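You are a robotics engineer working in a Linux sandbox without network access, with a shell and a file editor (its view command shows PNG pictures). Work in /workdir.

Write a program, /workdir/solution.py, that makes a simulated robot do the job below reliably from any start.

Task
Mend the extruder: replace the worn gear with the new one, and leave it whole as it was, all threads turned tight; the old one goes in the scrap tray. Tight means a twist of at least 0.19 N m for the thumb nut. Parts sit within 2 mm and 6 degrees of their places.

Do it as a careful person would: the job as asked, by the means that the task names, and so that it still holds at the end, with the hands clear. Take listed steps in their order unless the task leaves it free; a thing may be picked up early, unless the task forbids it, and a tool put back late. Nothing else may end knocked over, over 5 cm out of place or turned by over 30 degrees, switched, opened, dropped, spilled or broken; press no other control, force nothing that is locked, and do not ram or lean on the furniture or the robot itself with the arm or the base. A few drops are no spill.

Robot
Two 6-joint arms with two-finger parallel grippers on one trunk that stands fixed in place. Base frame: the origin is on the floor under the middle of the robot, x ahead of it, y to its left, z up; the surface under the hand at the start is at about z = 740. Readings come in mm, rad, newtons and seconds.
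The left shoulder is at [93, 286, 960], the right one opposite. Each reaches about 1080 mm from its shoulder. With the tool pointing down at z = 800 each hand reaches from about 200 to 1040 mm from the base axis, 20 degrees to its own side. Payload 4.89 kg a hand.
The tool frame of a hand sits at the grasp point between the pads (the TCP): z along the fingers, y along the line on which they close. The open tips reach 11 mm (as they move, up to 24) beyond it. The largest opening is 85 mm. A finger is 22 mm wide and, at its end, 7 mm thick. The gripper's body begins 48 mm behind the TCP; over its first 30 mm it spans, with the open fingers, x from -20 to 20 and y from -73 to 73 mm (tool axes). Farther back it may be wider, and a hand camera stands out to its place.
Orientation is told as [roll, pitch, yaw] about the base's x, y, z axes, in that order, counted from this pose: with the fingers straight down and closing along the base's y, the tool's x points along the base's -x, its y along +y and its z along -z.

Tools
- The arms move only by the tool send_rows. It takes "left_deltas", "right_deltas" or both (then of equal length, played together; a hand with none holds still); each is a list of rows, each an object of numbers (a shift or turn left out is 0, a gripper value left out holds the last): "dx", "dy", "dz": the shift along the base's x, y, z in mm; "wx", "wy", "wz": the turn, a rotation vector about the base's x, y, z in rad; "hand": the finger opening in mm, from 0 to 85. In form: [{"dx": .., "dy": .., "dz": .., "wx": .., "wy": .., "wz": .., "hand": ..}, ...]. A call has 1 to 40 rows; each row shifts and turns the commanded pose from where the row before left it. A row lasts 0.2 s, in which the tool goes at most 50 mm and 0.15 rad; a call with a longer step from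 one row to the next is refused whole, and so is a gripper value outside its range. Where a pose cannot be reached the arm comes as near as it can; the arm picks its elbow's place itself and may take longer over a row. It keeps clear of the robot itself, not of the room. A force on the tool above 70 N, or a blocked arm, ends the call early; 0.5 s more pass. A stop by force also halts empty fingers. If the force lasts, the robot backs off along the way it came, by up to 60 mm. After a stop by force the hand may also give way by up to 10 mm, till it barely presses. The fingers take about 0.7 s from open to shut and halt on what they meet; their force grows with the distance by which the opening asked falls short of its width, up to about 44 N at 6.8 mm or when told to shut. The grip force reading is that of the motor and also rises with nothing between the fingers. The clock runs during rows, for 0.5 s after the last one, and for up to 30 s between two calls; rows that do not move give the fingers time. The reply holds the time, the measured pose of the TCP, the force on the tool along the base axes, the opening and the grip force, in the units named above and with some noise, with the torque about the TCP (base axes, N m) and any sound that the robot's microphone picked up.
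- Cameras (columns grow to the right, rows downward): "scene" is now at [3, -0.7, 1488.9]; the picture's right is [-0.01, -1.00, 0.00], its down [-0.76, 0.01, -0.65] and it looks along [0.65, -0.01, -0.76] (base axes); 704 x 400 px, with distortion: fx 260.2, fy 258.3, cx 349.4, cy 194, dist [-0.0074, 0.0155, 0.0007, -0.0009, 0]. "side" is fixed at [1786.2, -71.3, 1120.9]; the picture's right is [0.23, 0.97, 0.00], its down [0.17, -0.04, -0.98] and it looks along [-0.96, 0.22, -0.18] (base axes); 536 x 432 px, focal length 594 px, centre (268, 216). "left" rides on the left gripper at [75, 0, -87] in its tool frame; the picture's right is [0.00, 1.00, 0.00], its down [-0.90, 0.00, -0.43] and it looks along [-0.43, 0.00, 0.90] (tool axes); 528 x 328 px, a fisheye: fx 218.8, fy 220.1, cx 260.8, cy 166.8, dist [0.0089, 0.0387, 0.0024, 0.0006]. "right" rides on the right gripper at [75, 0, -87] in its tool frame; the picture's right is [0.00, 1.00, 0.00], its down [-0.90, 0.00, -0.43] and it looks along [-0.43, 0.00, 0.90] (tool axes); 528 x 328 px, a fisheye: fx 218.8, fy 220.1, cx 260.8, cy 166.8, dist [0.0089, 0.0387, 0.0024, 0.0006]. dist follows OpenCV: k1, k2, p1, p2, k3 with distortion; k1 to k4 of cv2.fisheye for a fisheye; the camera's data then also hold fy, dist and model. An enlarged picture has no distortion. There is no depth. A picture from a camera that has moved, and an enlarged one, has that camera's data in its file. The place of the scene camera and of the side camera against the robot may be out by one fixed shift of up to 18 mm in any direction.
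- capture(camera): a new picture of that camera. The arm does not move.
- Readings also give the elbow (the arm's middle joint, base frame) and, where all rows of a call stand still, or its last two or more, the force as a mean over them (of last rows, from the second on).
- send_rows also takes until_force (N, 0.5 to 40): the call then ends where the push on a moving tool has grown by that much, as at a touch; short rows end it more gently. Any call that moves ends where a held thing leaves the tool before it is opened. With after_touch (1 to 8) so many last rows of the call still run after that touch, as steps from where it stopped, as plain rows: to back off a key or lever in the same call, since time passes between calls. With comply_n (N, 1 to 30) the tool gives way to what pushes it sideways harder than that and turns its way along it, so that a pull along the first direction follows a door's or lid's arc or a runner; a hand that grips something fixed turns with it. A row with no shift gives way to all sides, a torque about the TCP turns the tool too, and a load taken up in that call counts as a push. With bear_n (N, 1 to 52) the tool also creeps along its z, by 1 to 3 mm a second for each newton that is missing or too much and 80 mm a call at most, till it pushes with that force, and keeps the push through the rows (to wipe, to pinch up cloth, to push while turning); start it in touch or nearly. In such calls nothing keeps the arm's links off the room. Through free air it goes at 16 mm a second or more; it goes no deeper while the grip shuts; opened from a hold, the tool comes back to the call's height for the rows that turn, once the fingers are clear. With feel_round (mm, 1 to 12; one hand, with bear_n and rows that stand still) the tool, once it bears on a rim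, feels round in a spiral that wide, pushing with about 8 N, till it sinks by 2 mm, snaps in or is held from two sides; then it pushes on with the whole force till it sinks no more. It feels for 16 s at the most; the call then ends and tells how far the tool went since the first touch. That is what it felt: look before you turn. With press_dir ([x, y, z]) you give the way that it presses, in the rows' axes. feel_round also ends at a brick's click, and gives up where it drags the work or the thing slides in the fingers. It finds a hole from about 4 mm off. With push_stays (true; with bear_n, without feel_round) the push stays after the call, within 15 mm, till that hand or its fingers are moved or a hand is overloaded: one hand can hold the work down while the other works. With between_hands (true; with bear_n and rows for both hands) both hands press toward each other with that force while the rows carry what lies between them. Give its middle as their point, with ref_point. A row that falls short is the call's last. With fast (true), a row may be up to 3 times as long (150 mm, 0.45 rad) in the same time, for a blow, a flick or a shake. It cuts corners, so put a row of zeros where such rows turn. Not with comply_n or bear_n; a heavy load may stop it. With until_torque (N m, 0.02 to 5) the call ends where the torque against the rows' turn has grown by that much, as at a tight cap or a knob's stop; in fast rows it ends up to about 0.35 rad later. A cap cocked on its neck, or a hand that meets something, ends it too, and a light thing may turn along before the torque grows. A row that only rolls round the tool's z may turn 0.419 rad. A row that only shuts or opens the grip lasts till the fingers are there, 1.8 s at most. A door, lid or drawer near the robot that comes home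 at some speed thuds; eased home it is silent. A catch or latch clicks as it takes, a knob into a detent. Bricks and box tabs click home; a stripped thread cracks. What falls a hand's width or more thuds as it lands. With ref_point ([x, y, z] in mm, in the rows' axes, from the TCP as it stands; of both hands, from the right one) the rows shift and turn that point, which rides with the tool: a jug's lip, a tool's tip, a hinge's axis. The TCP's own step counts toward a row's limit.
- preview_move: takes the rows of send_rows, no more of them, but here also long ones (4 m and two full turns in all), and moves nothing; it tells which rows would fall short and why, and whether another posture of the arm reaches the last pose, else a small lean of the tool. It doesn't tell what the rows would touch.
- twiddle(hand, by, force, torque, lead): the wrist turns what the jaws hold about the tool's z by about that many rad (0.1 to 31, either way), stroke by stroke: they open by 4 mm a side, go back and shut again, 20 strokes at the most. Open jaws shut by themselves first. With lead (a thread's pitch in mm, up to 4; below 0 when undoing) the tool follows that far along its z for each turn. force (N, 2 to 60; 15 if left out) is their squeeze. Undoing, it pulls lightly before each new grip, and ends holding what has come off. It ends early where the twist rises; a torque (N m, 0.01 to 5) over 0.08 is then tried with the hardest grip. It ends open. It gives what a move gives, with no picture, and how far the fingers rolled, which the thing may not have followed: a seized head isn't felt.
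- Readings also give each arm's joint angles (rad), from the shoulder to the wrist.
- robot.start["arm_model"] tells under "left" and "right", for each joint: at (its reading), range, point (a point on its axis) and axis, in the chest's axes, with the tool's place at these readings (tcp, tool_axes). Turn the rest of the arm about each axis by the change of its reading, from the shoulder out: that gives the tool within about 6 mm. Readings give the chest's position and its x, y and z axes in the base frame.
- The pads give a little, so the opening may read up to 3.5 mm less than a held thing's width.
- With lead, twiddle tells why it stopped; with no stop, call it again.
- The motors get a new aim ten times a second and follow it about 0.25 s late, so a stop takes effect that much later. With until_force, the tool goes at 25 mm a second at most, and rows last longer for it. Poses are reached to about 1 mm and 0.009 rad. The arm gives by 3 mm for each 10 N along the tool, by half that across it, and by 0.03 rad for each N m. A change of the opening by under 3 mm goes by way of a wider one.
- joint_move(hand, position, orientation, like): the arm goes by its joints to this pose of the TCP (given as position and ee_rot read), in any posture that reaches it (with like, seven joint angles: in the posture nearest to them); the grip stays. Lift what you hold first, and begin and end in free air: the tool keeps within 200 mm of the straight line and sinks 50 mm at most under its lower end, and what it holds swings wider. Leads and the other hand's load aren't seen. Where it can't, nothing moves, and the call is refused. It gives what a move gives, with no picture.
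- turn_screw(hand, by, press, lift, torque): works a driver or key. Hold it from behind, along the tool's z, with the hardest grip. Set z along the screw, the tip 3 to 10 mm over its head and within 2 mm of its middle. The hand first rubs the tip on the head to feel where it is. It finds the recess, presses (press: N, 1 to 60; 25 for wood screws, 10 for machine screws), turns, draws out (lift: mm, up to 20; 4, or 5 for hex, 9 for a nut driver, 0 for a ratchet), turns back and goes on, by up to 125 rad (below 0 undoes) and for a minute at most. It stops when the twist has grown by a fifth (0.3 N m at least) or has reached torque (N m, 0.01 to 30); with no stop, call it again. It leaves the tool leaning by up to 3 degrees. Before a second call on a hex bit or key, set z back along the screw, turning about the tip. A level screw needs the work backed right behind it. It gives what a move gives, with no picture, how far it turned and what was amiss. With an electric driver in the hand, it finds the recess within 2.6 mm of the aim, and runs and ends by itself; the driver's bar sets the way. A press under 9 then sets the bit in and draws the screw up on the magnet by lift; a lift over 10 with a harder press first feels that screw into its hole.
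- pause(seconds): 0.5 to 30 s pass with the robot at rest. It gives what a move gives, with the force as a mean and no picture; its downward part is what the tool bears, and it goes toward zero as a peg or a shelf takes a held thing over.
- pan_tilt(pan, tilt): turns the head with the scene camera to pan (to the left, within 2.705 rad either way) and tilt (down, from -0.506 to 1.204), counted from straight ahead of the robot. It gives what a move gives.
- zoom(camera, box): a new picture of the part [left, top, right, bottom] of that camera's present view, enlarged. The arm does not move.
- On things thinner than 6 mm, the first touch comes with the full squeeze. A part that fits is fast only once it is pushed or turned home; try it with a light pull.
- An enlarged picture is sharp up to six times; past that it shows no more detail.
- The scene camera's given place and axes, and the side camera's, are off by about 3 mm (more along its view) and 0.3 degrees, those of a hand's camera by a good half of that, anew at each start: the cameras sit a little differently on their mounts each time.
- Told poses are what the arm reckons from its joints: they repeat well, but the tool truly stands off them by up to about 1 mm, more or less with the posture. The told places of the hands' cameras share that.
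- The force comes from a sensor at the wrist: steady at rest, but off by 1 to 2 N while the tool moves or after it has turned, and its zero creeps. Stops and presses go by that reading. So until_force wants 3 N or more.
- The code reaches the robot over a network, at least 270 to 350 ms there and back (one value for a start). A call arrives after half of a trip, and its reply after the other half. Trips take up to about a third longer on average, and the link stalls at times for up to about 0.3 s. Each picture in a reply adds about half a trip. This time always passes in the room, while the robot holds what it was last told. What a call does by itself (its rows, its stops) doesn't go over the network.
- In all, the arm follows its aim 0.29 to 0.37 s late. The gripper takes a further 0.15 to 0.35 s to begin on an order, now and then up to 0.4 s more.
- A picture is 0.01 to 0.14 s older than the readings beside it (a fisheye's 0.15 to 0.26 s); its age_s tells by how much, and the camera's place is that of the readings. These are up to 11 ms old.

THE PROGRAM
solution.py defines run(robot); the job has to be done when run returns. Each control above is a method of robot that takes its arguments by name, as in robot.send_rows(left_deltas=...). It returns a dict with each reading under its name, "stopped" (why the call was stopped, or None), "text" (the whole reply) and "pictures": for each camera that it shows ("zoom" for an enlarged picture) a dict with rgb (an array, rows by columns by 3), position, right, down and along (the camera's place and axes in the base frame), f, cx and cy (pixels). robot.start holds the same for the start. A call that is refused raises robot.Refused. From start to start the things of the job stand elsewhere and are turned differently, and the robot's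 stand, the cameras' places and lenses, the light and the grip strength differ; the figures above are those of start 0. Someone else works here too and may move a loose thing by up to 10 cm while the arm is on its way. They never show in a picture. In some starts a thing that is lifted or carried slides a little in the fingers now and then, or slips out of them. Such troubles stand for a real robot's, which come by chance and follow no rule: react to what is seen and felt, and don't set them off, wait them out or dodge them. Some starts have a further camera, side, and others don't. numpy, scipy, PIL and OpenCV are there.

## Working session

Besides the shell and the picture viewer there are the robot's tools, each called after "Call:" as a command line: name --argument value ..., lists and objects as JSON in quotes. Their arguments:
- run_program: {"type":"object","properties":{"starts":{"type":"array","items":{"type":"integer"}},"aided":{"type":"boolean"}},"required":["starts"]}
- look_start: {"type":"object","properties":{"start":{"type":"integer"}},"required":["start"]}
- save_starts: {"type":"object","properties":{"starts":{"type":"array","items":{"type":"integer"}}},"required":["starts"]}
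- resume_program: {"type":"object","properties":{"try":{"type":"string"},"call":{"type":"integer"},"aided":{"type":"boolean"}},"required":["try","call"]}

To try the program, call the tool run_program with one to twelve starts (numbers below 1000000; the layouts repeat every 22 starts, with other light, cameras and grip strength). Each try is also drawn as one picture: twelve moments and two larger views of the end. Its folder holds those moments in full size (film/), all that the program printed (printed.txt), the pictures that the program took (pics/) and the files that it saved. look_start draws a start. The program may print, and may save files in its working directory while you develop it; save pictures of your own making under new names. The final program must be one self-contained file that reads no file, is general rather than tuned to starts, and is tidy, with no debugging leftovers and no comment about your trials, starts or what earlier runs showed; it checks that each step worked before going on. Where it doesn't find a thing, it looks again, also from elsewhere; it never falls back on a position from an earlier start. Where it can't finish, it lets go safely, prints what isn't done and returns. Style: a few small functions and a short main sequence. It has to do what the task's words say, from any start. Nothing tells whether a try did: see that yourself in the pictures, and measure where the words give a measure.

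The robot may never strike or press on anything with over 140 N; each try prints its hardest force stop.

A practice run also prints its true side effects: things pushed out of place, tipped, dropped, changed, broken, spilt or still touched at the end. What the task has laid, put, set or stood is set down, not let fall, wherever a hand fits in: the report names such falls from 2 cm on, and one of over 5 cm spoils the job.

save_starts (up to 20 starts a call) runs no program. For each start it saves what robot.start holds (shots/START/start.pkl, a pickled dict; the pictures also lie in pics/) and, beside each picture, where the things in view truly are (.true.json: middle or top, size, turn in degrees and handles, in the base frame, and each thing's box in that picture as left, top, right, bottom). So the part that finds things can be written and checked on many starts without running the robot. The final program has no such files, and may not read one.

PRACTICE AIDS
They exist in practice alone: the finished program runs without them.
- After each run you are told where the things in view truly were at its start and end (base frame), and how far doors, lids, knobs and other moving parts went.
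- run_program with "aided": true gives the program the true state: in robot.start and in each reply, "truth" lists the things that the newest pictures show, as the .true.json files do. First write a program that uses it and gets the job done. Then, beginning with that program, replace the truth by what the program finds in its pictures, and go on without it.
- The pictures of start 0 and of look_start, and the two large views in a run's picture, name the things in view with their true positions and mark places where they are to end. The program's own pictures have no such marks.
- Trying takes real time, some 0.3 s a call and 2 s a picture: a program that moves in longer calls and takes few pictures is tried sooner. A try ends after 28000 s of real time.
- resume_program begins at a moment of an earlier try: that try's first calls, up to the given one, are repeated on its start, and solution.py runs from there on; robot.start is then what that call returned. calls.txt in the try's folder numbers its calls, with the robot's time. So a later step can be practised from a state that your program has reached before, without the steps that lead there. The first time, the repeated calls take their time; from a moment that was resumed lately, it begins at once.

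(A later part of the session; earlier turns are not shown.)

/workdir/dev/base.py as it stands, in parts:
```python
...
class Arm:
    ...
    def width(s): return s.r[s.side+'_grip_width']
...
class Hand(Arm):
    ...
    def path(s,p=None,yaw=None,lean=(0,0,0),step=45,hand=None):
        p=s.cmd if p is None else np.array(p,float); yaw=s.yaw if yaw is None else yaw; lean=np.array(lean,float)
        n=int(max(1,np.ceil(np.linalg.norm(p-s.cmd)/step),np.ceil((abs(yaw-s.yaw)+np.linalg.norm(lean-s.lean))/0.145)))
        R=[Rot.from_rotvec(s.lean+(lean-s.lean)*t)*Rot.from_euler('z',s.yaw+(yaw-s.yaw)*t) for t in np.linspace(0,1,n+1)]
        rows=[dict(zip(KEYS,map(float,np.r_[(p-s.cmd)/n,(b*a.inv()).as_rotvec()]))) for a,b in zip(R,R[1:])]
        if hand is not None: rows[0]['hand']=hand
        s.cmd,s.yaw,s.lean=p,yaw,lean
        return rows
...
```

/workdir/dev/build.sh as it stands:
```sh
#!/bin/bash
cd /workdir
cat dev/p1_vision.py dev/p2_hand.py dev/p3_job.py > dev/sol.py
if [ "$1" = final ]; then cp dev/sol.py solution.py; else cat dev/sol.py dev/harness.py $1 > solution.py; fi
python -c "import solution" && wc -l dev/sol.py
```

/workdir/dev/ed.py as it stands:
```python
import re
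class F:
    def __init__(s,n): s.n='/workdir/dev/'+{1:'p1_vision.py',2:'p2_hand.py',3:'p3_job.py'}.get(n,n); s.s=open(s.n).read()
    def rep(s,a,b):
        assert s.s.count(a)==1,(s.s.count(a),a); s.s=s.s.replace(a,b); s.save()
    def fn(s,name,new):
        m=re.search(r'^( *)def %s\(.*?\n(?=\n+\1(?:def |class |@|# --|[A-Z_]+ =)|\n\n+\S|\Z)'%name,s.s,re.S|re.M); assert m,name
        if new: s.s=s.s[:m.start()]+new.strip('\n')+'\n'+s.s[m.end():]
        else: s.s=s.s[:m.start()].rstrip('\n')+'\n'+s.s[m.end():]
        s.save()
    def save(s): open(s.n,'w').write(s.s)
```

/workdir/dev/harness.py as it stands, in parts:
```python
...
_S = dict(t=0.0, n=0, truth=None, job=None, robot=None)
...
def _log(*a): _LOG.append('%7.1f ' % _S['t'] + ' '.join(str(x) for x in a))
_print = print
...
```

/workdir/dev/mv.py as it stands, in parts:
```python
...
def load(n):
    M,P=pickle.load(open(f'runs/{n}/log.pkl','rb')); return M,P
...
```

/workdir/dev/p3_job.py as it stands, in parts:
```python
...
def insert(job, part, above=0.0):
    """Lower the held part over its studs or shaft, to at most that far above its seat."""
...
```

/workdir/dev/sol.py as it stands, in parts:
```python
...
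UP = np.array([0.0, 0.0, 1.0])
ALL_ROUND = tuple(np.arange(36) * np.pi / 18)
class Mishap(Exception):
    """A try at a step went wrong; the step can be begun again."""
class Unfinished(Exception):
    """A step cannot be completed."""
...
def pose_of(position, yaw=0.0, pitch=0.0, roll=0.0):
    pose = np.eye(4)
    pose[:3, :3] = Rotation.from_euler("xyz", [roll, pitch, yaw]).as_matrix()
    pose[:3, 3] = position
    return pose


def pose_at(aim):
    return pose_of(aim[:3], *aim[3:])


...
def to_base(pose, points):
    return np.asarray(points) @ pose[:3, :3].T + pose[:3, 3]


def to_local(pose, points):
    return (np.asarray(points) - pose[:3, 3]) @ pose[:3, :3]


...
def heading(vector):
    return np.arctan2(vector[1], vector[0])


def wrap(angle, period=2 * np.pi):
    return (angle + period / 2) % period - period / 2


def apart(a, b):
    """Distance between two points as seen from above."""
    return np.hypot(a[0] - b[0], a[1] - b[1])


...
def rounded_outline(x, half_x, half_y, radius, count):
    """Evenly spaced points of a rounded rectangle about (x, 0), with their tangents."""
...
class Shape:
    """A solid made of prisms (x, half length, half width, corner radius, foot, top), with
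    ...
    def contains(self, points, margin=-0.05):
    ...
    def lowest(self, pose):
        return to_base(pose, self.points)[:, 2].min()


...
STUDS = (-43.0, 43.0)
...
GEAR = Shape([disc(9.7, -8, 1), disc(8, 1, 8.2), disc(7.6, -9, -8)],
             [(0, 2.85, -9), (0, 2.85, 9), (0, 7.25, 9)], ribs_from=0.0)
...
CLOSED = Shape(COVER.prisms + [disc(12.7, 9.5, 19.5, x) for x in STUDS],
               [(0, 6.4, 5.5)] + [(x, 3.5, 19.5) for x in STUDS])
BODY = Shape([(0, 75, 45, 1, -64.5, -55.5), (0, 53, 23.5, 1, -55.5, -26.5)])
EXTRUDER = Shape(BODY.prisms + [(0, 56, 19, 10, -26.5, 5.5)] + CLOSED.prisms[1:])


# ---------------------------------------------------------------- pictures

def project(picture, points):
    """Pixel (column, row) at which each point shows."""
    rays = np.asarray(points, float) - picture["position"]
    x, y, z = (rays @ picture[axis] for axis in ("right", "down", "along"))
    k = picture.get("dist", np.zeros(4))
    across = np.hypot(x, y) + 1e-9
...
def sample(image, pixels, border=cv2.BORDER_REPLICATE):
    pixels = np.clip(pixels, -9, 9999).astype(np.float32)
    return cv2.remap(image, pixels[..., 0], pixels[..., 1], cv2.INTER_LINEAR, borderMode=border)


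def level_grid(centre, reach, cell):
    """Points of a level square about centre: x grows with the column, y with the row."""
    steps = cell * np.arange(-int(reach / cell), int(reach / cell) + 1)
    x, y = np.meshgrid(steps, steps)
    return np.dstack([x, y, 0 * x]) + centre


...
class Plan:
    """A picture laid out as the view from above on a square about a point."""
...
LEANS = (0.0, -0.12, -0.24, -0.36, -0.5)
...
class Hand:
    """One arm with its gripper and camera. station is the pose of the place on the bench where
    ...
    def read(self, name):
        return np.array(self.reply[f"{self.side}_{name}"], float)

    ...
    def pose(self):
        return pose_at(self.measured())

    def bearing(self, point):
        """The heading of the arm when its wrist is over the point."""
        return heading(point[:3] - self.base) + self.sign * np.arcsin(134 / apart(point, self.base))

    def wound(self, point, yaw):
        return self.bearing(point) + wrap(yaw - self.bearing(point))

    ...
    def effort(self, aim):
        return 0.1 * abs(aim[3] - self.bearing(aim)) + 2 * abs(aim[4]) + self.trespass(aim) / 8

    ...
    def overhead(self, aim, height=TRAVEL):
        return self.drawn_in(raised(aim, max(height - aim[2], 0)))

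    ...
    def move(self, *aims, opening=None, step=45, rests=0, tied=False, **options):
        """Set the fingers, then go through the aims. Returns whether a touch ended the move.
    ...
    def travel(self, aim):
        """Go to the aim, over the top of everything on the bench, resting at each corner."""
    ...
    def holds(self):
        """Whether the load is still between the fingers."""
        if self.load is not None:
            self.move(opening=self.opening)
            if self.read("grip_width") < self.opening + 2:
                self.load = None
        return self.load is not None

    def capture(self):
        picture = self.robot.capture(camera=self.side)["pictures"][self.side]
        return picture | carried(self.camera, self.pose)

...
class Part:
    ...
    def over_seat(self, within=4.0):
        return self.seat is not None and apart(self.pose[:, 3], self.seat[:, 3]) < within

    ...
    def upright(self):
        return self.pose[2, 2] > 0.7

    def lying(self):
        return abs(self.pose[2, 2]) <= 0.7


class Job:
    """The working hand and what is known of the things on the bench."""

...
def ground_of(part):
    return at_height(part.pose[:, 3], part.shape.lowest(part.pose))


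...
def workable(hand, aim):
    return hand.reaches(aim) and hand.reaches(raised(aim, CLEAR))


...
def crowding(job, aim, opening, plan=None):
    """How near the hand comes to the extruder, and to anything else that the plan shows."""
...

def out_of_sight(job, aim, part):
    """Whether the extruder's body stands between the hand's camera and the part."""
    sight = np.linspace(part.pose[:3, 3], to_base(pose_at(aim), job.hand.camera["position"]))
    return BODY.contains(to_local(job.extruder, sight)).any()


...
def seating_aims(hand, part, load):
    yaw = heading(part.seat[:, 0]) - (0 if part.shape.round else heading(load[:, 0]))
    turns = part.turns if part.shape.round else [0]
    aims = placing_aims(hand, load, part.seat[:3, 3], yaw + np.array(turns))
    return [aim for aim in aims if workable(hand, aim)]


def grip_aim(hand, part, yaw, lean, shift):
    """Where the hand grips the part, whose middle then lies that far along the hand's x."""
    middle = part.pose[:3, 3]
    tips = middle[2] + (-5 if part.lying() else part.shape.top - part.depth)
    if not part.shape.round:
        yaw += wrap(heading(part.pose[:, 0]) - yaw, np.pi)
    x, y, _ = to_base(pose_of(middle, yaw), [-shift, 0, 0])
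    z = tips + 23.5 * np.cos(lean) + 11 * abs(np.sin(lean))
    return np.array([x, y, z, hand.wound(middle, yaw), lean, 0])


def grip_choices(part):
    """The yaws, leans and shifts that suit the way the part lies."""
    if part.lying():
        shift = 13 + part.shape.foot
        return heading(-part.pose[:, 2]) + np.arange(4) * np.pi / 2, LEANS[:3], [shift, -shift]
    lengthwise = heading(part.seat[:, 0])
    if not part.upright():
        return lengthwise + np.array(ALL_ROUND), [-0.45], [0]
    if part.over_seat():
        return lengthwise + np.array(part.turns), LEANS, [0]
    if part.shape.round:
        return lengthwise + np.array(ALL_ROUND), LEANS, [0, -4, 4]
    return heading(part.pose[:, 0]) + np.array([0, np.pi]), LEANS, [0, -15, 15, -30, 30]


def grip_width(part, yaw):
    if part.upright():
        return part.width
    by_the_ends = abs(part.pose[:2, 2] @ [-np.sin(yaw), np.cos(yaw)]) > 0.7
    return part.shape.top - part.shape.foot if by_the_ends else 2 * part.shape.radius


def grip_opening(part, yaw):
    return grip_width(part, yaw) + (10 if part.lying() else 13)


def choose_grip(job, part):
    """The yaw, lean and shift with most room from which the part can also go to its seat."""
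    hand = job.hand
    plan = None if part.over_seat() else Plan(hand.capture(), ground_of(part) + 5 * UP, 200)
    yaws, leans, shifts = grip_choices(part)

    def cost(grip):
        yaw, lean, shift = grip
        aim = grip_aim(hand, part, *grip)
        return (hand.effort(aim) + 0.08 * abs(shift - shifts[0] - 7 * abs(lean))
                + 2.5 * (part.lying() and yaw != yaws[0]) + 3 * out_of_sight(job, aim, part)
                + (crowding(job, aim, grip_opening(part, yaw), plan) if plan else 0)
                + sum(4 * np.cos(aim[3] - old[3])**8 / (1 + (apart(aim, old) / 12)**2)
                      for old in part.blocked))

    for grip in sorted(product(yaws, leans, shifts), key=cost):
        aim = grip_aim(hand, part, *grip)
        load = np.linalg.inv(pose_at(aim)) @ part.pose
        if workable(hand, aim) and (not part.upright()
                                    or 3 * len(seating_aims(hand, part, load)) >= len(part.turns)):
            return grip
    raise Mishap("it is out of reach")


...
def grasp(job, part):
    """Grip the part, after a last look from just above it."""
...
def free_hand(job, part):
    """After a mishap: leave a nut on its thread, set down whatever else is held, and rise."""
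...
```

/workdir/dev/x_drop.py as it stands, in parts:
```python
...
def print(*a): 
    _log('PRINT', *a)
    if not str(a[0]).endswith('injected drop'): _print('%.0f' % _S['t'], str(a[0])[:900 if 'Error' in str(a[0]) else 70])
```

View /workdir/pics/a.png

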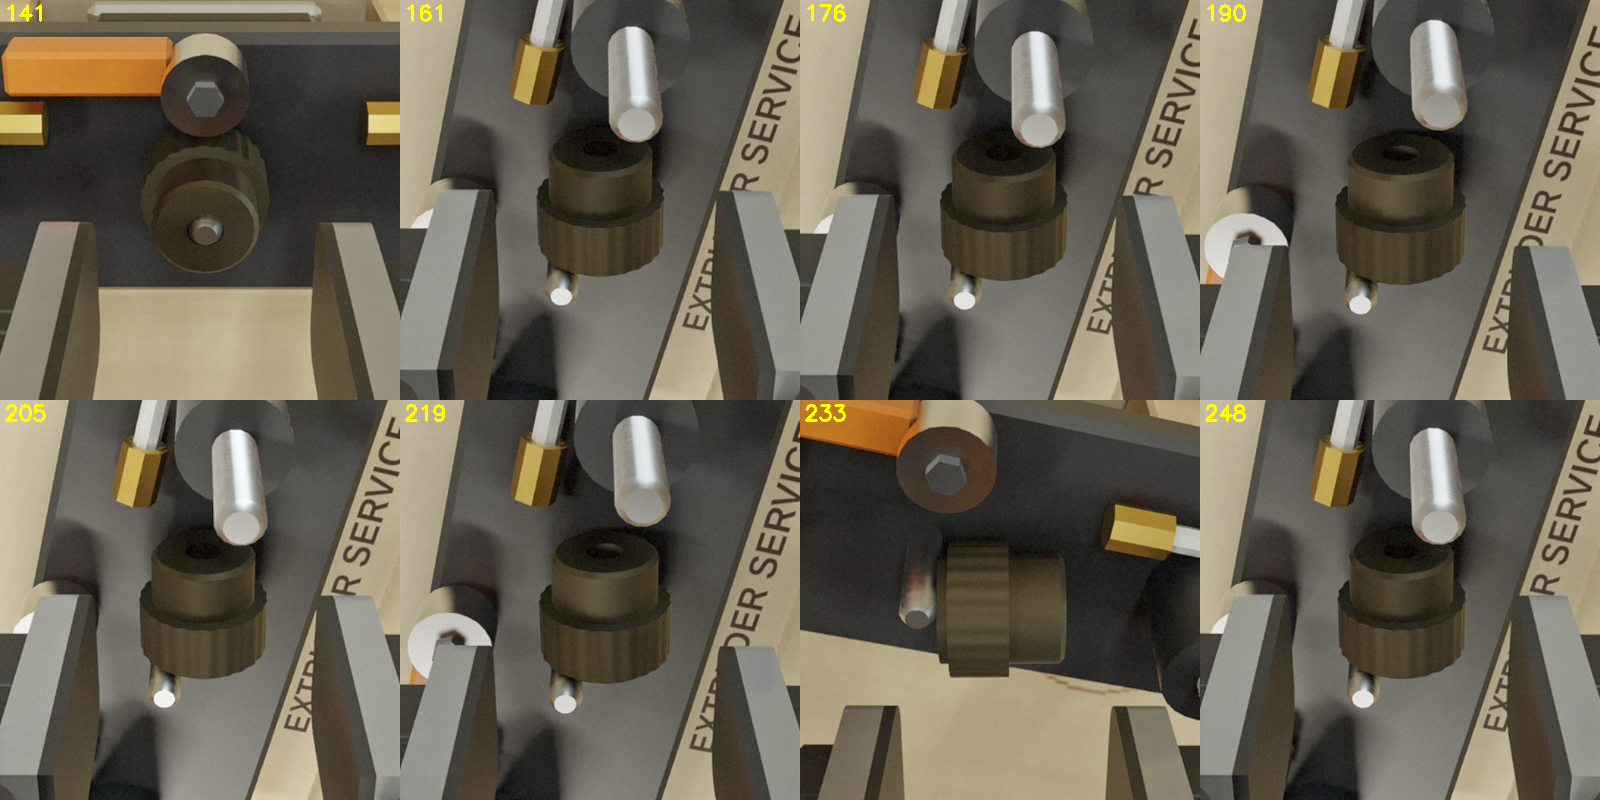

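```bash
cd /workdir; cat dev/x_drop.py; cat dev/py; cat > /tmp/deck.py <<'E'
import sys,json; sys.path.insert(0,'dev')
from mv import *
def lp(run,n,cam='zoom'):
    p=json.load(open(f'runs/{run}/pics/{n:03d}_{cam}.json')); p={k:(np.array(v) if isinstance(v,list) else v) for k,v in p.items()}
    p['rgb']=np.array(Image.open(f'runs/{run}/pics/{n:03d}_{cam}.png').convert('RGB')); return p
E
python - <<'E'
exec(open('/tmp/deck.py').read())
p=lp('025_start1224',141); print({k:v for k,v in p.items() if k!='rgb'})
E
```

```text
# ---- fault injection
_rng = np.random.default_rng()
_S['plan_drop'] = False; _S['drops'] = {}
_g2 = grasp
def grasp(job, part):
    _g2(job, part)
    n = _S['drops'].get(part.name, 0)
    _S['plan_drop'] = part.upright() and n < 1 and _rng.random() < ((0.5 if part is job.worn_gear else 0.0) if part.over_seat() else 0.3 if part is job.cover else 0.9)
    _S['part'] = part; _S['late'] = part.over_seat()
_ga = _Spy.__getattr__
def _ga2(s, name):
    call = _ga(s, name)
    if name != 'send_rows': return call
    def c(**k):
        rows = k.get('left_deltas', [])
        if _S['plan_drop'] and len(k) == 1 and len(rows) > 8 and 'hand' not in rows[0]:
            _S['plan_drop'] = False; p = _S['part']; _S['drops'][p.name] = _S['drops'].get(p.name, 0) + 1
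            i = int(_rng.integers(3, 7)); w = _S['job'].hand.opening
            rows = [dict(r) for r in rows[:i + 6]]; rows[i]['hand'] = w + 16
            _log('INJECT', p.name, i)
            call(left_deltas=rows); r = call(left_deltas=[{'hand': w}]); r['stopped'] = 'injected drop'
            return r
        return call(**k)
    return c
_Spy.__getattr__ = _ga2
def print(*a): 
    _log('PRINT', *a)
    if not str(a[0]).endswith('injected drop'): _print('%.0f' % _S['t'], str(a[0])[:900 if 'Error' in str(a[0]) else 70])
#!/bin/bash
cd /workdir; python -c "import sys; sys.path.insert(0,'dev'); from mv import *; exec(sys.stdin.read())" "$@"
{'position': array([708. , -15.5, 918.7]), 'right': array([-0.71,  0.71,  0.  ]), 'down': array([0.64, 0.64, 0.43]), 'along': array([ 0.3 ,  0.31, -0.9 ]), 'f': 1265.3, 'cx': 262.8, 'cy': 171.5, 'age_s': 0.202}
```

```bash
cd /workdir; cat >> /tmp/deck.py <<'E'
EX=pose_of([760.3,38.7,804],np.radians(135))
def fixed(n):
    """camera place corrected so that the shaft tip is where it truly is"""
    return lp('025_start1224',n)
def ortho(p,z,reach=60,cell=0.2):
    g=to_base(EX,level_grid(np.array([0,0,z]),reach,cell))[int(30/cell):-int(30/cell)]
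    im=sample(p['rgb'],project(p,g),cv2.BORDER_CONSTANT)[::-1].copy(); im=np.uint8(255*(im/255.)**.6)
    for k in range(0,im.shape[1],int(10/cell)): im[::4,k]=(0,255,0)
    for k in range(0,im.shape[0],int(10/cell)): im[k,::4]=(0,255,0)
    return im
E
python - <<'E'
exec(open('/tmp/deck.py').read())
ims=[]
for n in (133,138,155,157):
    p=fixed(n); print(n,to_local(EX,p['position'])); ims.append(ortho(p,-26.5))
Image.fromarray(np.vstack([np.hstack(ims[:2]),np.hstack(ims[2:])])).save('pics/a.png')
E
```

```text
133 [ 66.19  33.52 150.6 ]
138 [ 65.69  32.6  150.9 ]
155 [-100.41   89.66  117.9 ]
157 [ 77.99  30.48 149.9 ]
```

View /workdir/pics/a.png

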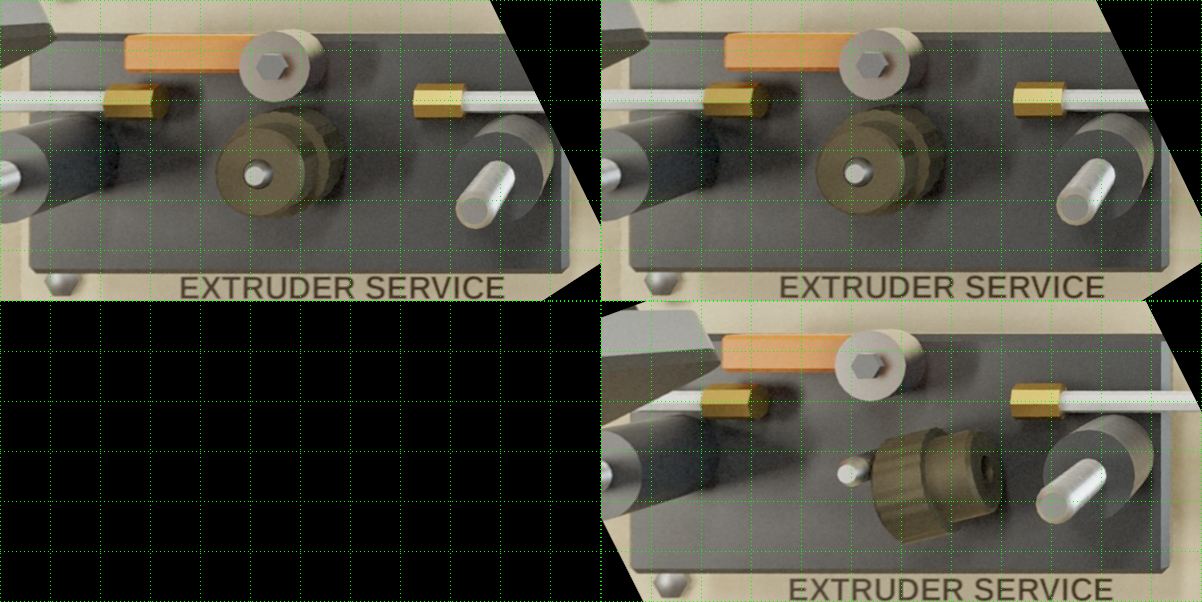

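```bash
cd /workdir; cat > /tmp/mc.py <<'E'
exec(open('/tmp/deck.py').read())
FIT=[(0,0,2.5,2.5,-7),(0,18,6.6,6.6,-13.5),(-18,20,12,3.5,-17.5)]+[f for x in STUDS for f in ((x,11,18,3.3,-17.5),(x,0,8,8,-5.5),(x,0,3,3,18.5))]
PTS=np.vstack([rounded_outline(x,a,r,r,40)[0]+[0,y,z] for x,y,a,r,top in FIT for z in np.arange(top,-26,-4)])
def depth(aim,width,opening):
    x,y,z=to_local(pose_at(aim),PTS).T; z=z+23.5
    return np.min([11+0.28*np.maximum(z-23.5,0)-abs(x),abs(y)-width/2,opening/2+7+0.3*z-abs(y),z],0).max()
rng=np.random.default_rng(0)
def sample_pose(tilt):
    while True:
        p=pose_of([rng.uniform(-50,50),rng.uniform(-20,20),0],rng.uniform(0,6.3),tilt); p[2,3]=-26.5-GEAR.lowest(p)
        if not GEAR.contains(to_local(p,PTS)).any(): return p
def best(p,yaws,leans,shifts,margin,tips,lying):
    b=99
    for dy in yaws:
        yaw=(heading(-p[:,2]) if lying else 0)+dy
        w=(18 if abs(np.sin(dy))>.7 else 19.4) if lying else (16 if p[2,2]>0 else 19.4)
        for lean in leans:
            for s in shifts:
                x,y,_=to_base(pose_of(p[:3,3],yaw),[-s,0,0]); z=p[2,3]+tips+23.5*np.cos(lean)+11*abs(np.sin(lean))
                b=min(b,depth(np.array([x,y,z,yaw,lean,0]),w,w+margin))
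    return b
P=[sample_pose(np.pi/2) for _ in range(300)]
Q=np.arange(2)*np.pi/2
for name,a in dict(now=(Q,[0],[4,-4],10,-5),shifts=(Q,[0],[4,-4,0,8,-8],10,-5),m6=(Q,[0],[4,-4,0,8,-8],6,-5),t2=(Q,[0],[4,-4,0,8,-8],10,-2),both=(Q,[0],[4,-4,0,8,-8],6,-2),
   yaws=((Q[:,None]+[0,-.3,.3]).ravel(),[0],[4,-4,0,8,-8],10,-5),yawsm6=((Q[:,None]+[0,-.3,.3]).ravel(),[0],[4,-4,0,8,-8],6,-5),all=((Q[:,None]+[0,-.3,.3]).ravel(),[0],[4,-4,0,8,-8],6,-2),
   round10=(np.arange(10)*np.pi/10,[0],[4,-4,0,8,-8],10,-5),round6=(np.arange(10)*np.pi/10,[0],[4,-4,0,8,-8],6,-5),endsHigh=([np.pi/2],[0],[4,-4,0,8,-8],6,3.5)).items():
    d=np.array([best(p,*a,True) for p in P]); print(name,[(d<t).mean().round(2) for t in (-1.5,-.5,1)])
for tilt,leans in ((0,[0]),(np.pi,[-.45]),(np.pi,[0])):
    U=[sample_pose(tilt) for _ in range(100)]
    d=np.array([best(p,ALL_ROUND,leans,[0,4,-4] if tilt==0 else [0],13,1.7,False) for p in U]); print(tilt,leans,[(d<t).mean().round(2) for t in (-1.5,-.5,1)])
E
python /tmp/mc.py | sed 's/np.float64//g'
```

```text
now [(0.32), (0.42), (0.55)]
shifts [(0.41), (0.53), (0.68)]
m6 [(0.49), (0.58), (0.74)]
t2 [(0.45), (0.55), (0.7)]
both [(0.52), (0.63), (0.76)]
yaws [(0.53), (0.65), (0.75)]
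yawsm6 [(0.6), (0.71), (0.82)]
all [(0.65), (0.72), (0.85)]
round10 [(0.61), (0.7), (0.81)]
round6 [(0.65), (0.76), (0.88)]
endsHigh [(0.51), (0.56), (0.65)]
0 [0] [(1.0), (1.0), (1.0)]
3.141592653589793 [-0.45] [(0.86), (0.99), (1.0)]
3.141592653589793 [0] [(0.91), (0.92), (0.97)]
```

```bash
cd /workdir; sed -n '1,11p' /tmp/mc.py > /tmp/mc2.py; cat >> /tmp/mc2.py <<'E'
def best(p,yaws,leans,shifts,margin,tips,high):
    b=99
    for dy in yaws:
        yaw=heading(-p[:,2])+dy; ends=abs(np.sin(dy))>.7
        w=18 if ends else 19.4; ext=np.ptp(to_base(p,GEAR.points)@[-np.sin(yaw),np.cos(yaw),0])
        for lean in leans:
            for s in shifts:
                x,y,_=to_base(pose_of(p[:3,3],yaw),[-s,0,0]); z=p[2,3]+(high if ends else tips)+23.5*np.cos(lean)+11*abs(np.sin(lean))
                b=min(b,depth(np.array([x,y,z,yaw,lean,0]),w,ext+margin))
    return b
P=[sample_pose(np.pi/2) for _ in range(300)]
Q=np.arange(2)*np.pi/2; Y=(Q[:,None]+[0,-.3,.3]).ravel(); S=[4,-4,0,8,-8]; S2=[4,-4,0,8,-8,11,-11]
for name,a in dict(q=(Q,[0],S,6,-3,4),y=(Y,[0],S,6,-3,4),y4=(Y,[0],S,4,-3,4),y10=(Y,[0],S,10,-3,4),r=(np.arange(10)*np.pi/10,[0],S,6,-3,4),ys=(Y,[0],S2,6,-3,4),y5=(Y,[0],S,6,-5,4)).items():
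    d=np.array([best(p,*a) for p in P]); print(name,[(d<t).mean().round(2) for t in (-1.5,-.5,1)])
    if name=='y': D=d
im=np.full((400,1000,3),255,'u1'); px=lambda q:(int(500+8*q[0]),int(200-8*q[1]))
for q in PTS: cv2.circle(im,px(q),1,(0,0,0),-1)
for p,d in zip(P,D): cv2.line(im,px(p[:3,3]-1.5*p[:3,2]),px(p[:3,3]+1.5*p[:3,2]),(0,160,0) if d<0 else (255,0,0),2)
Image.fromarray(im).save('pics/a.png')
E
python /tmp/mc2.py | sed 's/np.float64//g'
```

```text
q [(0.66), (0.76), (0.87)]
y [(0.79), (0.86), (0.92)]
y4 [(0.81), (0.87), (0.93)]
y10 [(0.76), (0.84), (0.9)]
r [(0.86), (0.9), (0.96)]
ys [(0.82), (0.88), (0.94)]
y5 [(0.78), (0.86), (0.92)]
```

View /workdir/pics/a.png

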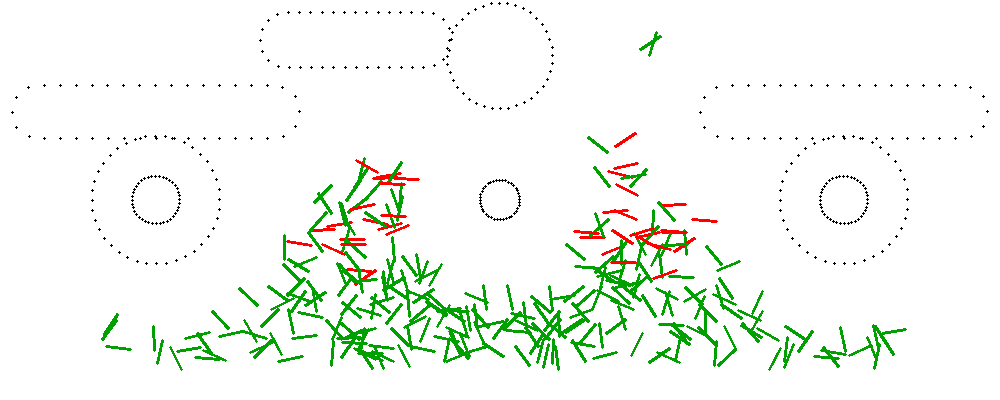

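```bash
cd /workdir; sed -n '1,21p' /tmp/mc2.py > /tmp/mc3.py; tail -1 /tmp/mc3.py; cat >> /tmp/mc3.py <<'E'
P=[sample_pose(np.pi/2) for _ in range(200)]
Q=np.arange(4)*np.pi/2; Y=(Q[:,None]+[0,-.3,.3]).ravel(); S=[4,-4,0,8]
for name,a in dict(plain=(Q,LEANS,S,10,-5,-5),m6=(Q,LEANS,S,6,-5,-5),high=(Q,LEANS,S,10,-5,2),highm6=(Q,LEANS,S,6,-5,2),t3=(Q,LEANS,S,6,-3,2),t3same=(Q,LEANS,S,6,-3,-3),y=(Y,LEANS,S,10,-5,-5),yall=(Y,LEANS,S,6,-3,2)).items():
    d=np.array([best(p,*a) for p in P]); print(name,[(d<t).mean().round(2) for t in (-1.5,-.5,1)])
E
python /tmp/mc3.py | sed 's/np.float64//g'
```

```text
    return b
plain [(0.56), (0.7), (0.82)]
m6 [(0.66), (0.76), (0.86)]
high [(0.74), (0.82), (0.92)]
highm6 [(0.78), (0.86), (0.95)]
t3 [(0.82), (0.88), (0.96)]
t3same [(0.75), (0.8), (0.9)]
y [(0.68), (0.82), (0.89)]
yall [(0.92), (0.95), (0.98)]
```

```bash
cd /workdir; cp solution.py dev/good_025.py; cd dev; python - <<'E'
from ed import F
F(1).rep("""EXTRUDER = Shape(BODY.prisms + [(0, 56, 19, 10, -26.5, 5.5)] + CLOSED.prisms[1:])
""", """EXTRUDER = Shape(BODY.prisms + [(0, 56, 19, 10, -26.5, 5.5)] + CLOSED.prisms[1:])

# What stands on the deck under the cover (x, y toward the back, half length, radius, top):
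# the shaft, the idler and its lever, and at each end a tube, a post and a stud.
FITTINGS = [(0, 0, 2.5, 2.5, -7), (0, 18, 6.6, 6.6, -13.5), (-18, 20, 12, 3.5, -17.5)] + [
    (x, *rest) for x in STUDS for rest in ((11, 19, 3.3, -17.5), (0, 8, 8, -5.5), (0, 3, 3, 18.5))]
FITTING_POINTS = np.vstack([rounded_outline(x, half, radius, radius, 40)[0] + [0, y, z]
                            for x, y, half, radius, top in FITTINGS
                            for z in np.arange(top, BODY.top, -4)])
""")
F(3).rep("""        return abs(self.pose[2, 2]) <= 0.7
""", """        return abs(self.pose[2, 2]) <= 0.7

    def on_deck(self):
        return self.shape is GEAR and self.pose[2, 3] > self.seat[2, 3] - 8 and not self.over_seat()
""")
F(3).rep("""def out_of_sight(job, aim, part):""", '''def snagging(job, aim, width, opening):
    """How near the fingers come to the deck's fittings, from that opening down to that width."""
    deck = pose_of(job.extruder[:3, 3], heading(job.hand.station[:, 0]))
    x, y, z = to_local(pose_at(aim), to_base(deck, FITTING_POINTS)).T
    depths = [11 + 0.28 * np.maximum(z, 0) - np.abs(x), z + 23.5,
              np.abs(y) - width / 2, opening / 2 + 14 + 0.3 * z - np.abs(y)]
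    return 2 * max(np.min(depths, 0).max() + 2.5, 0)


def out_of_sight(job, aim, part):''')
F(3).fn('grip_aim', '''
def by_the_ends(part, yaw):
    return abs(part.pose[:2, 2] @ [-np.sin(yaw), np.cos(yaw)]) > 0.7


def grip_height(part, yaw):
    """How far above the part's middle the finger tips go."""
    if not part.lying():
        return part.shape.top - part.depth
    if part.on_deck():
        return 2 if by_the_ends(part, yaw) else -3
    return -5


def grip_aim(hand, part, yaw, lean, shift):
    """Where the hand grips the part, whose middle then lies that far along the hand's x."""
    middle = part.pose[:3, 3]
    if not part.shape.round:
        yaw += wrap(heading(part.pose[:, 0]) - yaw, np.pi)
    x, y, tips = to_base(pose_of(middle, yaw), [-shift, 0, grip_height(part, yaw)])
    z = tips + 23.5 * np.cos(lean) + 11 * abs(np.sin(lean))
    return np.array([x, y, z, hand.wound(middle, yaw), lean, 0])
''')
F(3).rep("""        shift = 13 + part.shape.foot
        return heading(-part.pose[:, 2]) + np.arange(4) * np.pi / 2, LEANS[:3], [shift, -shift]
""", """        yaws, shift = heading(-part.pose[:, 2]) + np.arange(4) * np.pi / 2, 13 + part.shape.foot
        if part.on_deck():
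            return np.r_[yaws, yaws - 0.3, yaws + 0.3], LEANS, [shift, -shift, 0, 2 * shift]
        return yaws, LEANS[:3], [shift, -shift]
""")
F(3).rep("""    by_the_ends = abs(part.pose[:2, 2] @ [-np.sin(yaw), np.cos(yaw)]) > 0.7
    return part.shape.top - part.shape.foot if by_the_ends else 2 * part.shape.radius
""", """    return part.shape.top - part.shape.foot if by_the_ends(part, yaw) else 2 * part.shape.radius
""")
F(3).rep("""def grip_opening(part, yaw):
""", """def grip_opening(part, yaw):
    if part.on_deck():
        return np.ptp(to_base(part.pose, part.shape.points) @ [-np.sin(yaw), np.cos(yaw), 0]) + 6
""")
F(3).fn('choose_grip', '''
def grip_cost(job, part, plan, grip, usual):
    """What speaks against a grip: effort, lack of room or sight, and failures of grips like it."""
    yaw, lean, shift = grip
    aim, opening = grip_aim(job.hand, part, *grip), grip_opening(part, yaw)
    cost = job.hand.effort(aim) + 3 * out_of_sight(job, aim, part)
    cost += 2.5 * (part.lying() and yaw != usual[0]) + 0.08 * abs(shift - usual[2] - 7 * abs(lean))
    if part.on_deck():
        cost += snagging(job, aim, grip_width(part, yaw), opening) + 0.4 * opening
    elif not part.over_seat():
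        cost += crowding(job, aim, opening, plan)
    return cost + sum(4 * np.cos(aim[3] - old[3])**8 / (1 + (apart(aim, old) / 12)**2)
                      for old in part.blocked)


def choose_grip(job, part):
    """The yaw, lean and shift with most room from which the part can also go to its seat."""
    hand = job.hand
    up_on_extruder = part.over_seat() or part.on_deck()
    plan = None if up_on_extruder else Plan(hand.capture(), ground_of(part) + 5 * UP, 200)
    grips = list(product(*grip_choices(part)))
    for grip in sorted(grips, key=lambda grip: grip_cost(job, part, plan, grip, grips[0])):
        aim = grip_aim(hand, part, *grip)
        load = np.linalg.inv(pose_at(aim)) @ part.pose
        if workable(hand, aim) and (not part.upright()
                                    or 3 * len(seating_aims(hand, part, load)) >= len(part.turns)):
            return grip
    raise Mishap("it is out of reach")
''')
E
cat > x_deck.py <<'E'

# ---- fault injection: drop the gears onto the open deck
_rng = np.random.default_rng()
def drop(job, part):
    grasp(job, part)
    hand = job.hand
    hand.travel(hand.overhead(hand.aim))
    if not hand.holds(): raise Mishap('lost on lifting')
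    spot = to_base(job.extruder, [_rng.uniform(-14, 14), _rng.uniform(-7, 7), 0])
    aim = np.r_[spot[:2], _rng.uniform(838, 855), hand.wound(spot, heading(job.extruder[:, 0]) + np.pi / 2), 0, 0]
    if abs(aim[3] - hand.bearing(aim)) > 1.6: aim[3] = hand.wound(spot, aim[3] + np.pi)
    hand.travel(aim)
    part.pose, hand.load = hand.pose @ hand.load, None
    _log('INJECT', part.name)
    hand.move(opening=45); free_hand(job, part)
    return True
_see = see_to
def see_to(job, step, part):
    if step is scrap:
        for _ in range(4): _see(job, drop, part)
    if part is job.new_gear:
        for _ in range(3): _see(job, drop, part); _see(job, step, part)
        raise Unfinished('test over')
    _see(job, step, part)
def print(*a):
    _log('PRINT', *a)
    if not str(a[0]).startswith('Not done'): _print('%.0f' % _S['t'], str(a[0])[:900 if 'Error' in str(a[0]) else 48])
E
cd ..; dev/build.sh dev/x_deck.py; awk 'length>100' dev/sol.py
python - <<'E'
exec(open('/tmp/deck.py').read())
import pickle,glob,types
st=pickle.load(open(sorted(glob.glob('shots/*/start.pkl'))[0],'rb'))
job=Job(types.SimpleNamespace(start=st)); job.extruder=EX@pose_of([0,0,0],np.pi)
job.hand=Hand(job.robot,'left',pose_of([760,39,740],np.radians(135)))
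g=job.worn_gear; g.seat=job.extruder@pose_of([0,0,-17.5]); g.pose=EX@pose_of([12.7,-2.8,-16.8],np.radians(12),np.pi/2)
for i in range(4):
    t=time.time(); grip=choose_grip(job,g); aim=grip_aim(job.hand,g,*grip); print(np.array(grip),aim,snagging(job,aim,grip_width(g,grip[0]),grip_opening(g,grip[0]))/2-2.5,round(time.time()-t,2)); g.blocked+=(aim,)
E
```

```text
1333 dev/sol.py
[ 2.27 -0.36  0.  ] [753.3   49.66 810.07   2.27  -0.36   0.  ] -2.083984548375568 0.08
[ 0.99 -0.5   0.  ] [753.3   49.66 815.1    0.99  -0.5    0.  ] 0.2434085042925176 0.08
[ 2.27 -0.36  0.  ] [753.3   49.66 810.07   2.27  -0.36   0.  ] -2.083984548375568 0.08
[-0.58 -0.36  8.  ] [746.59  54.02 810.07  -0.58  -0.36   0.  ] 1.1494267795196578 0.08
```

Call:
run_program --starts '[300,303,307,311,318,321]' --aided true

```text
start 300: the program ran to its end; ended at 765 s after 281 calls; force stops 0; side effects: ex worn on the floor; ex worn was dropped, not set down; picture: runs/026_start300/film.png
truly, at the start (base frame, mm): new gear middle [619.0, 129.0, 749.0], turned -11.0 degrees; extruder cover middle [760.0, 39.0, 804.0], turned 135.0 degrees; thumb nut middle [791.0, 8.0, 817.0], turned 135.0 degrees; thumb nut middle [730.0, 69.0, 817.0], turned 135.0 degrees; worn gear middle [760.0, 39.0, 787.0], turned 135.0 degrees; scrap top [860.0, -143.0, 744.0], turned 110.0 degrees; leaflet middle [487.0, -153.0, 873.0], turned 136.0 degrees; contour slice middle [875.0, -331.0, 745.0], turned 135.0 degrees; scrap tray middle [860.0, -143.0, 751.0], turned 110.0 degrees; spare part holder middle [513.0, 46.0, 750.0], turned 135.0 degrees; contour slice middle [930.0, -276.0, 745.0], turned 135.0 degrees
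truly, at the end (base frame, mm): new gear middle [619.0, 129.0, 749.0], turned -11.0 degrees; extruder cover middle [687.0, 207.0, 745.0], turned 170.0 degrees; thumb nut middle [627.0, 7.0, 747.0], turned -65.0 degrees; thumb nut middle [678.0, -46.0, 747.0], turned -73.0 degrees; worn gear middle [1348.0, 590.0, 10.0], turned 7.0 degrees; scrap top [860.0, -143.0, 744.0], turned 110.0 degrees; leaflet middle [487.0, -153.0, 873.0], turned 136.0 degrees; green cloth middle [416.0, -770.0, 903.0], its own corners [[652.0, -787.0, 905.0], [411.0, -544.0, 903.0], [191.0, -751.0, 905.0], [433.0, -994.0, 903.0]], 100% lying open
758 Stopped, because the worn gear was not found.

start 303: the program ran to its end; ended at 853 s after 327 calls; force stops 0; side effects: ex worn on the floor; ex worn was dropped, not set down; picture: runs/026_start303/film.png
truly, at the start (base frame, mm): new gear middle [589.0, -16.0, 749.0], turned 166.0 degrees; extruder cover middle [795.0, 74.0, 804.0], turned 135.0 degrees; thumb nut middle [826.0, 44.0, 817.0], turned 135.0 degrees; thumb nut middle [765.0, 105.0, 817.0], turned 135.0 degrees; scrap top [761.0, -75.0, 744.0], turned 58.0 degrees; leaflet middle [560.0, -162.0, 873.0], turned 135.0 degrees; spare part holder middle [548.0, 81.0, 750.0], turned 135.0 degrees; scrap tray middle [761.0, -75.0, 751.0], turned 58.0 degrees
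truly, at the end (base frame, mm): new gear middle [589.0, -16.0, 749.0], turned 166.0 degrees; extruder cover middle [639.0, 30.0, 745.0], turned 105.0 degrees; thumb nut middle [693.0, 178.0, 747.0], turned -54.0 degrees; thumb nut middle [680.0, -2.0, 747.0], turned -58.0 degrees; scrap top [761.0, -75.0, 744.0], turned 58.0 degrees; green cloth middle [452.0, -735.0, 903.0], its own corners [[688.0, -752.0, 905.0], [446.0, -509.0, 903.0], [227.0, -716.0, 905.0], [468.0, -959.0, 903.0]], 100% lying open; leaflet middle [560.0, -162.0, 873.0], turned 135.0 degrees
235 cover: stopped in row 14 (left hand): the held t
263 worn gear: stopped in row 4 (left hand): the hel
338 worn gear: the fingers met something beside it
846 Stopped, because the worn gear was not found.

start 307: the program ran to its end; ended at 735 s after 333 calls; force stops 1, the hardest at 70 N; side effects: none; picture: runs/026_start307/film.png
truly, at the start (base frame, mm): new gear middle [858.0, 275.0, 749.0], turned 52.0 degrees; extruder cover middle [902.0, 180.0, 804.0], turned 135.0 degrees; thumb nut middle [932.0, 150.0, 817.0], turned 135.0 degrees; thumb nut middle [871.0, 211.0, 817.0], turned 135.0 degrees; worn gear middle [902.0, 180.0, 787.0], turned 135.0 degrees; scrap top [851.0, 70.0, 744.0], turned 46.0 degrees; leaflet middle [722.0, -111.0, 873.0], turned 133.0 degrees; spare part holder middle [654.0, 187.0, 750.0], turned 135.0 degrees
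truly, at the end (base frame, mm): new gear middle [858.0, 275.0, 749.0], turned 52.0 degrees; extruder cover middle [674.0, 294.0, 745.0], turned 180.0 degrees; thumb nut middle [752.0, 207.0, 747.0], turned -64.0 degrees; thumb nut middle [775.0, 142.0, 747.0], turned -66.0 degrees; worn gear middle [866.0, 169.0, 759.0], turned -164.0 degrees; scrap top [846.0, 55.0, 744.0], turned 50.0 degrees; green cloth middle [558.0, -629.0, 903.0], its own corners [[794.0, -645.0, 905.0], [553.0, -403.0, 903.0], [333.0, -610.0, 905.0], [574.0, -853.0, 903.0]], 100% lying open
425 worn gear: the fingers met something beside it
439 worn gear: the fingers met something beside it
453 worn gear: the fingers met something beside it
469 worn gear: the fingers met something beside it
483 worn gear: stopped in row 17 (left hand): the fo
502 worn gear: the fingers met something beside it
521 worn gear: the fingers met something beside it
539 worn gear: the fingers met something beside it
558 worn gear: the fingers met something beside it
574 worn gear: the fingers met something beside it
594 worn gear: it is no longer where it was
631 worn gear: the fingers met something beside it
645 worn gear: the arm fell short of its aim
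670 worn gear: it is no longer where it was
706 worn gear: the fingers met something beside it
724 worn gear: the fingers met something beside it
729 Stopped, because a step went wrong too often.

start 311: the program ran to its end; ended at 4283 s after 1565 calls; force stops 0; side effects: ex worn on the floor; ex worn was dropped, not set down; picture: runs/026_start311/film.png
truly, at the start (base frame, mm): new gear middle [649.0, -59.0, 758.0], turned -12.0 degrees; extruder cover middle [704.0, -53.0, 804.0], turned -135.0 degrees; thumb nut middle [734.0, -22.0, 817.0], turned -135.0 degrees; thumb nut middle [673.0, -83.0, 817.0], turned -135.0 degrees; worn gear middle [704.0, -53.0, 787.0], turned -135.0 degrees; scrap top [839.0, 45.0, 744.0], turned 151.0 degrees; spare part holder middle [697.0, -300.0, 750.0], turned -135.0 degrees; leaflet middle [915.0, -282.0, 873.0], turned -133.0 degrees
truly, at the end (base frame, mm): new gear middle [649.0, -59.0, 758.0], turned -12.0 degrees; extruder cover middle [492.0, -159.0, 745.0], turned 140.0 degrees; thumb nut middle [599.0, -156.0, 747.0], turned 15.0 degrees; thumb nut middle [624.0, 26.0, 747.0], turned 35.0 degrees; worn gear middle [873.0, 178.0, 10.0], turned 38.0 degrees; scrap top [839.0, 45.0, 744.0], turned 151.0 degrees; spare part holder middle [697.0, -300.0, 750.0], turned -135.0 degrees
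518 worn gear: the arm fell short of its aim
767 worn gear: the arm fell short of its aim
1024 worn gear: the arm fell short of its aim
1286 worn gear: the arm fell short of its aim
1533 worn gear: the arm fell short of its aim
1781 worn gear: the arm fell short of its aim
2038 worn gear: the arm fell short of its aim
2288 worn gear: the arm fell short of its aim
2544 worn gear: the arm fell short of its aim
2785 worn gear: the arm fell short of its aim
3026 worn gear: the arm fell short of its aim
3284 worn gear: the arm fell short of its aim
3533 worn gear: the arm fell short of its aim
3779 worn gear: the arm fell short of its aim
4031 worn gear: the arm fell short of its aim
4271 worn gear: the arm fell short of its aim
4276 Stopped, because a step went wrong too often.

start 318: the program ran to its end; ended at 1090 s after 512 calls; force stops 0; side effects: none; picture: runs/026_start318/film.png
truly, at the start (base frame, mm): new gear middle [706.0, -32.0, 749.0], turned -77.0 degrees; extruder cover middle [831.0, -32.0, 804.0], turned 135.0 degrees; thumb nut middle [861.0, -62.0, 817.0], turned 135.0 degrees; thumb nut middle [800.0, -1.0, 817.0], turned 135.0 degrees; worn gear middle [831.0, -32.0, 787.0], turned 135.0 degrees; scrap top [805.0, -195.0, 744.0], turned 136.0 degrees; leaflet middle [600.0, -264.0, 873.0], turned 134.0 degrees; scrap tray middle [805.0, -195.0, 751.0], turned 136.0 degrees; contour slice middle [946.0, -401.0, 745.0], turned 135.0 degrees; contour slice middle [1001.0, -347.0, 745.0], turned 135.0 degrees; spare part holder middle [583.0, -25.0, 750.0], turned 135.0 degrees
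truly, at the end (base frame, mm): new gear middle [831.0, -32.0, 787.0], turned -118.0 degrees; extruder cover middle [625.0, 73.0, 745.0], turned 160.0 degrees; thumb nut middle [711.0, 56.0, 747.0], turned -136.0 degrees; thumb nut middle [718.0, -99.0, 747.0], turned -64.0 degrees; worn gear middle [817.0, -202.0, 754.0], turned -119.0 degrees; scrap top [813.0, -203.0, 744.0], turned 137.0 degrees; leaflet middle [596.0, -269.0, 873.0], turned 135.0 degrees
666 new gear: the fingers met something beside it
685 new gear: the fingers met something beside it
792 new gear: the fingers met something beside it
809 new gear: the fingers met something beside it
826 new gear: the fingers met something beside it
844 new gear: the fingers met something beside it
862 new gear: the fingers met something beside it
880 new gear: the fingers met something beside it
898 new gear: the fingers met something beside it
915 new gear: the fingers met something beside it
932 new gear: the fingers met something beside it
948 new gear: the fingers met something beside it
966 new gear: the fingers met something beside it
982 new gear: the fingers met something beside it
1000 new gear: the fingers met something beside it
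1018 new gear: the fingers met something beside it
1084 Stopped, because a step went wrong too often.

start 321: the program ran to its end; ended at 816 s after 366 calls; force stops 0; side effects: none; picture: runs/026_start321/film.png
truly, at the start (base frame, mm): new gear middle [635.0, 276.0, 749.0], turned 178.0 degrees; extruder cover middle [831.0, 180.0, 804.0], turned 135.0 degrees; thumb nut middle [861.0, 150.0, 817.0], turned 135.0 degrees; thumb nut middle [800.0, 211.0, 817.0], turned 135.0 degrees; worn gear middle [831.0, 180.0, 787.0], turned 135.0 degrees; scrap top [691.0, 135.0, 744.0], turned -43.0 degrees; leaflet middle [595.0, -56.0, 873.0], turned 135.0 degrees; scrap tray middle [691.0, 135.0, 751.0], turned -43.0 degrees; spare part holder middle [583.0, 187.0, 750.0], turned 135.0 degrees
truly, at the end (base frame, mm): new gear middle [831.0, 180.0, 787.0], turned -101.0 degrees; extruder cover middle [697.0, 378.0, 745.0], turned -170.0 degrees; thumb nut middle [727.0, 284.0, 747.0], turned -55.0 degrees; thumb nut middle [794.0, 52.0, 747.0], turned -73.0 degrees; worn gear middle [686.0, 128.0, 753.0], turned -136.0 degrees; scrap top [678.0, 120.0, 744.0], turned -47.0 degrees; green cloth middle [487.0, -629.0, 903.0], its own corners [[723.0, -645.0, 905.0], [482.0, -403.0, 903.0], [262.0, -610.0, 905.0], [503.0, -853.0, 903.0]], 100% lying open
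337 worn gear: it is no longer where it was
810 Stopped, because test over.
```

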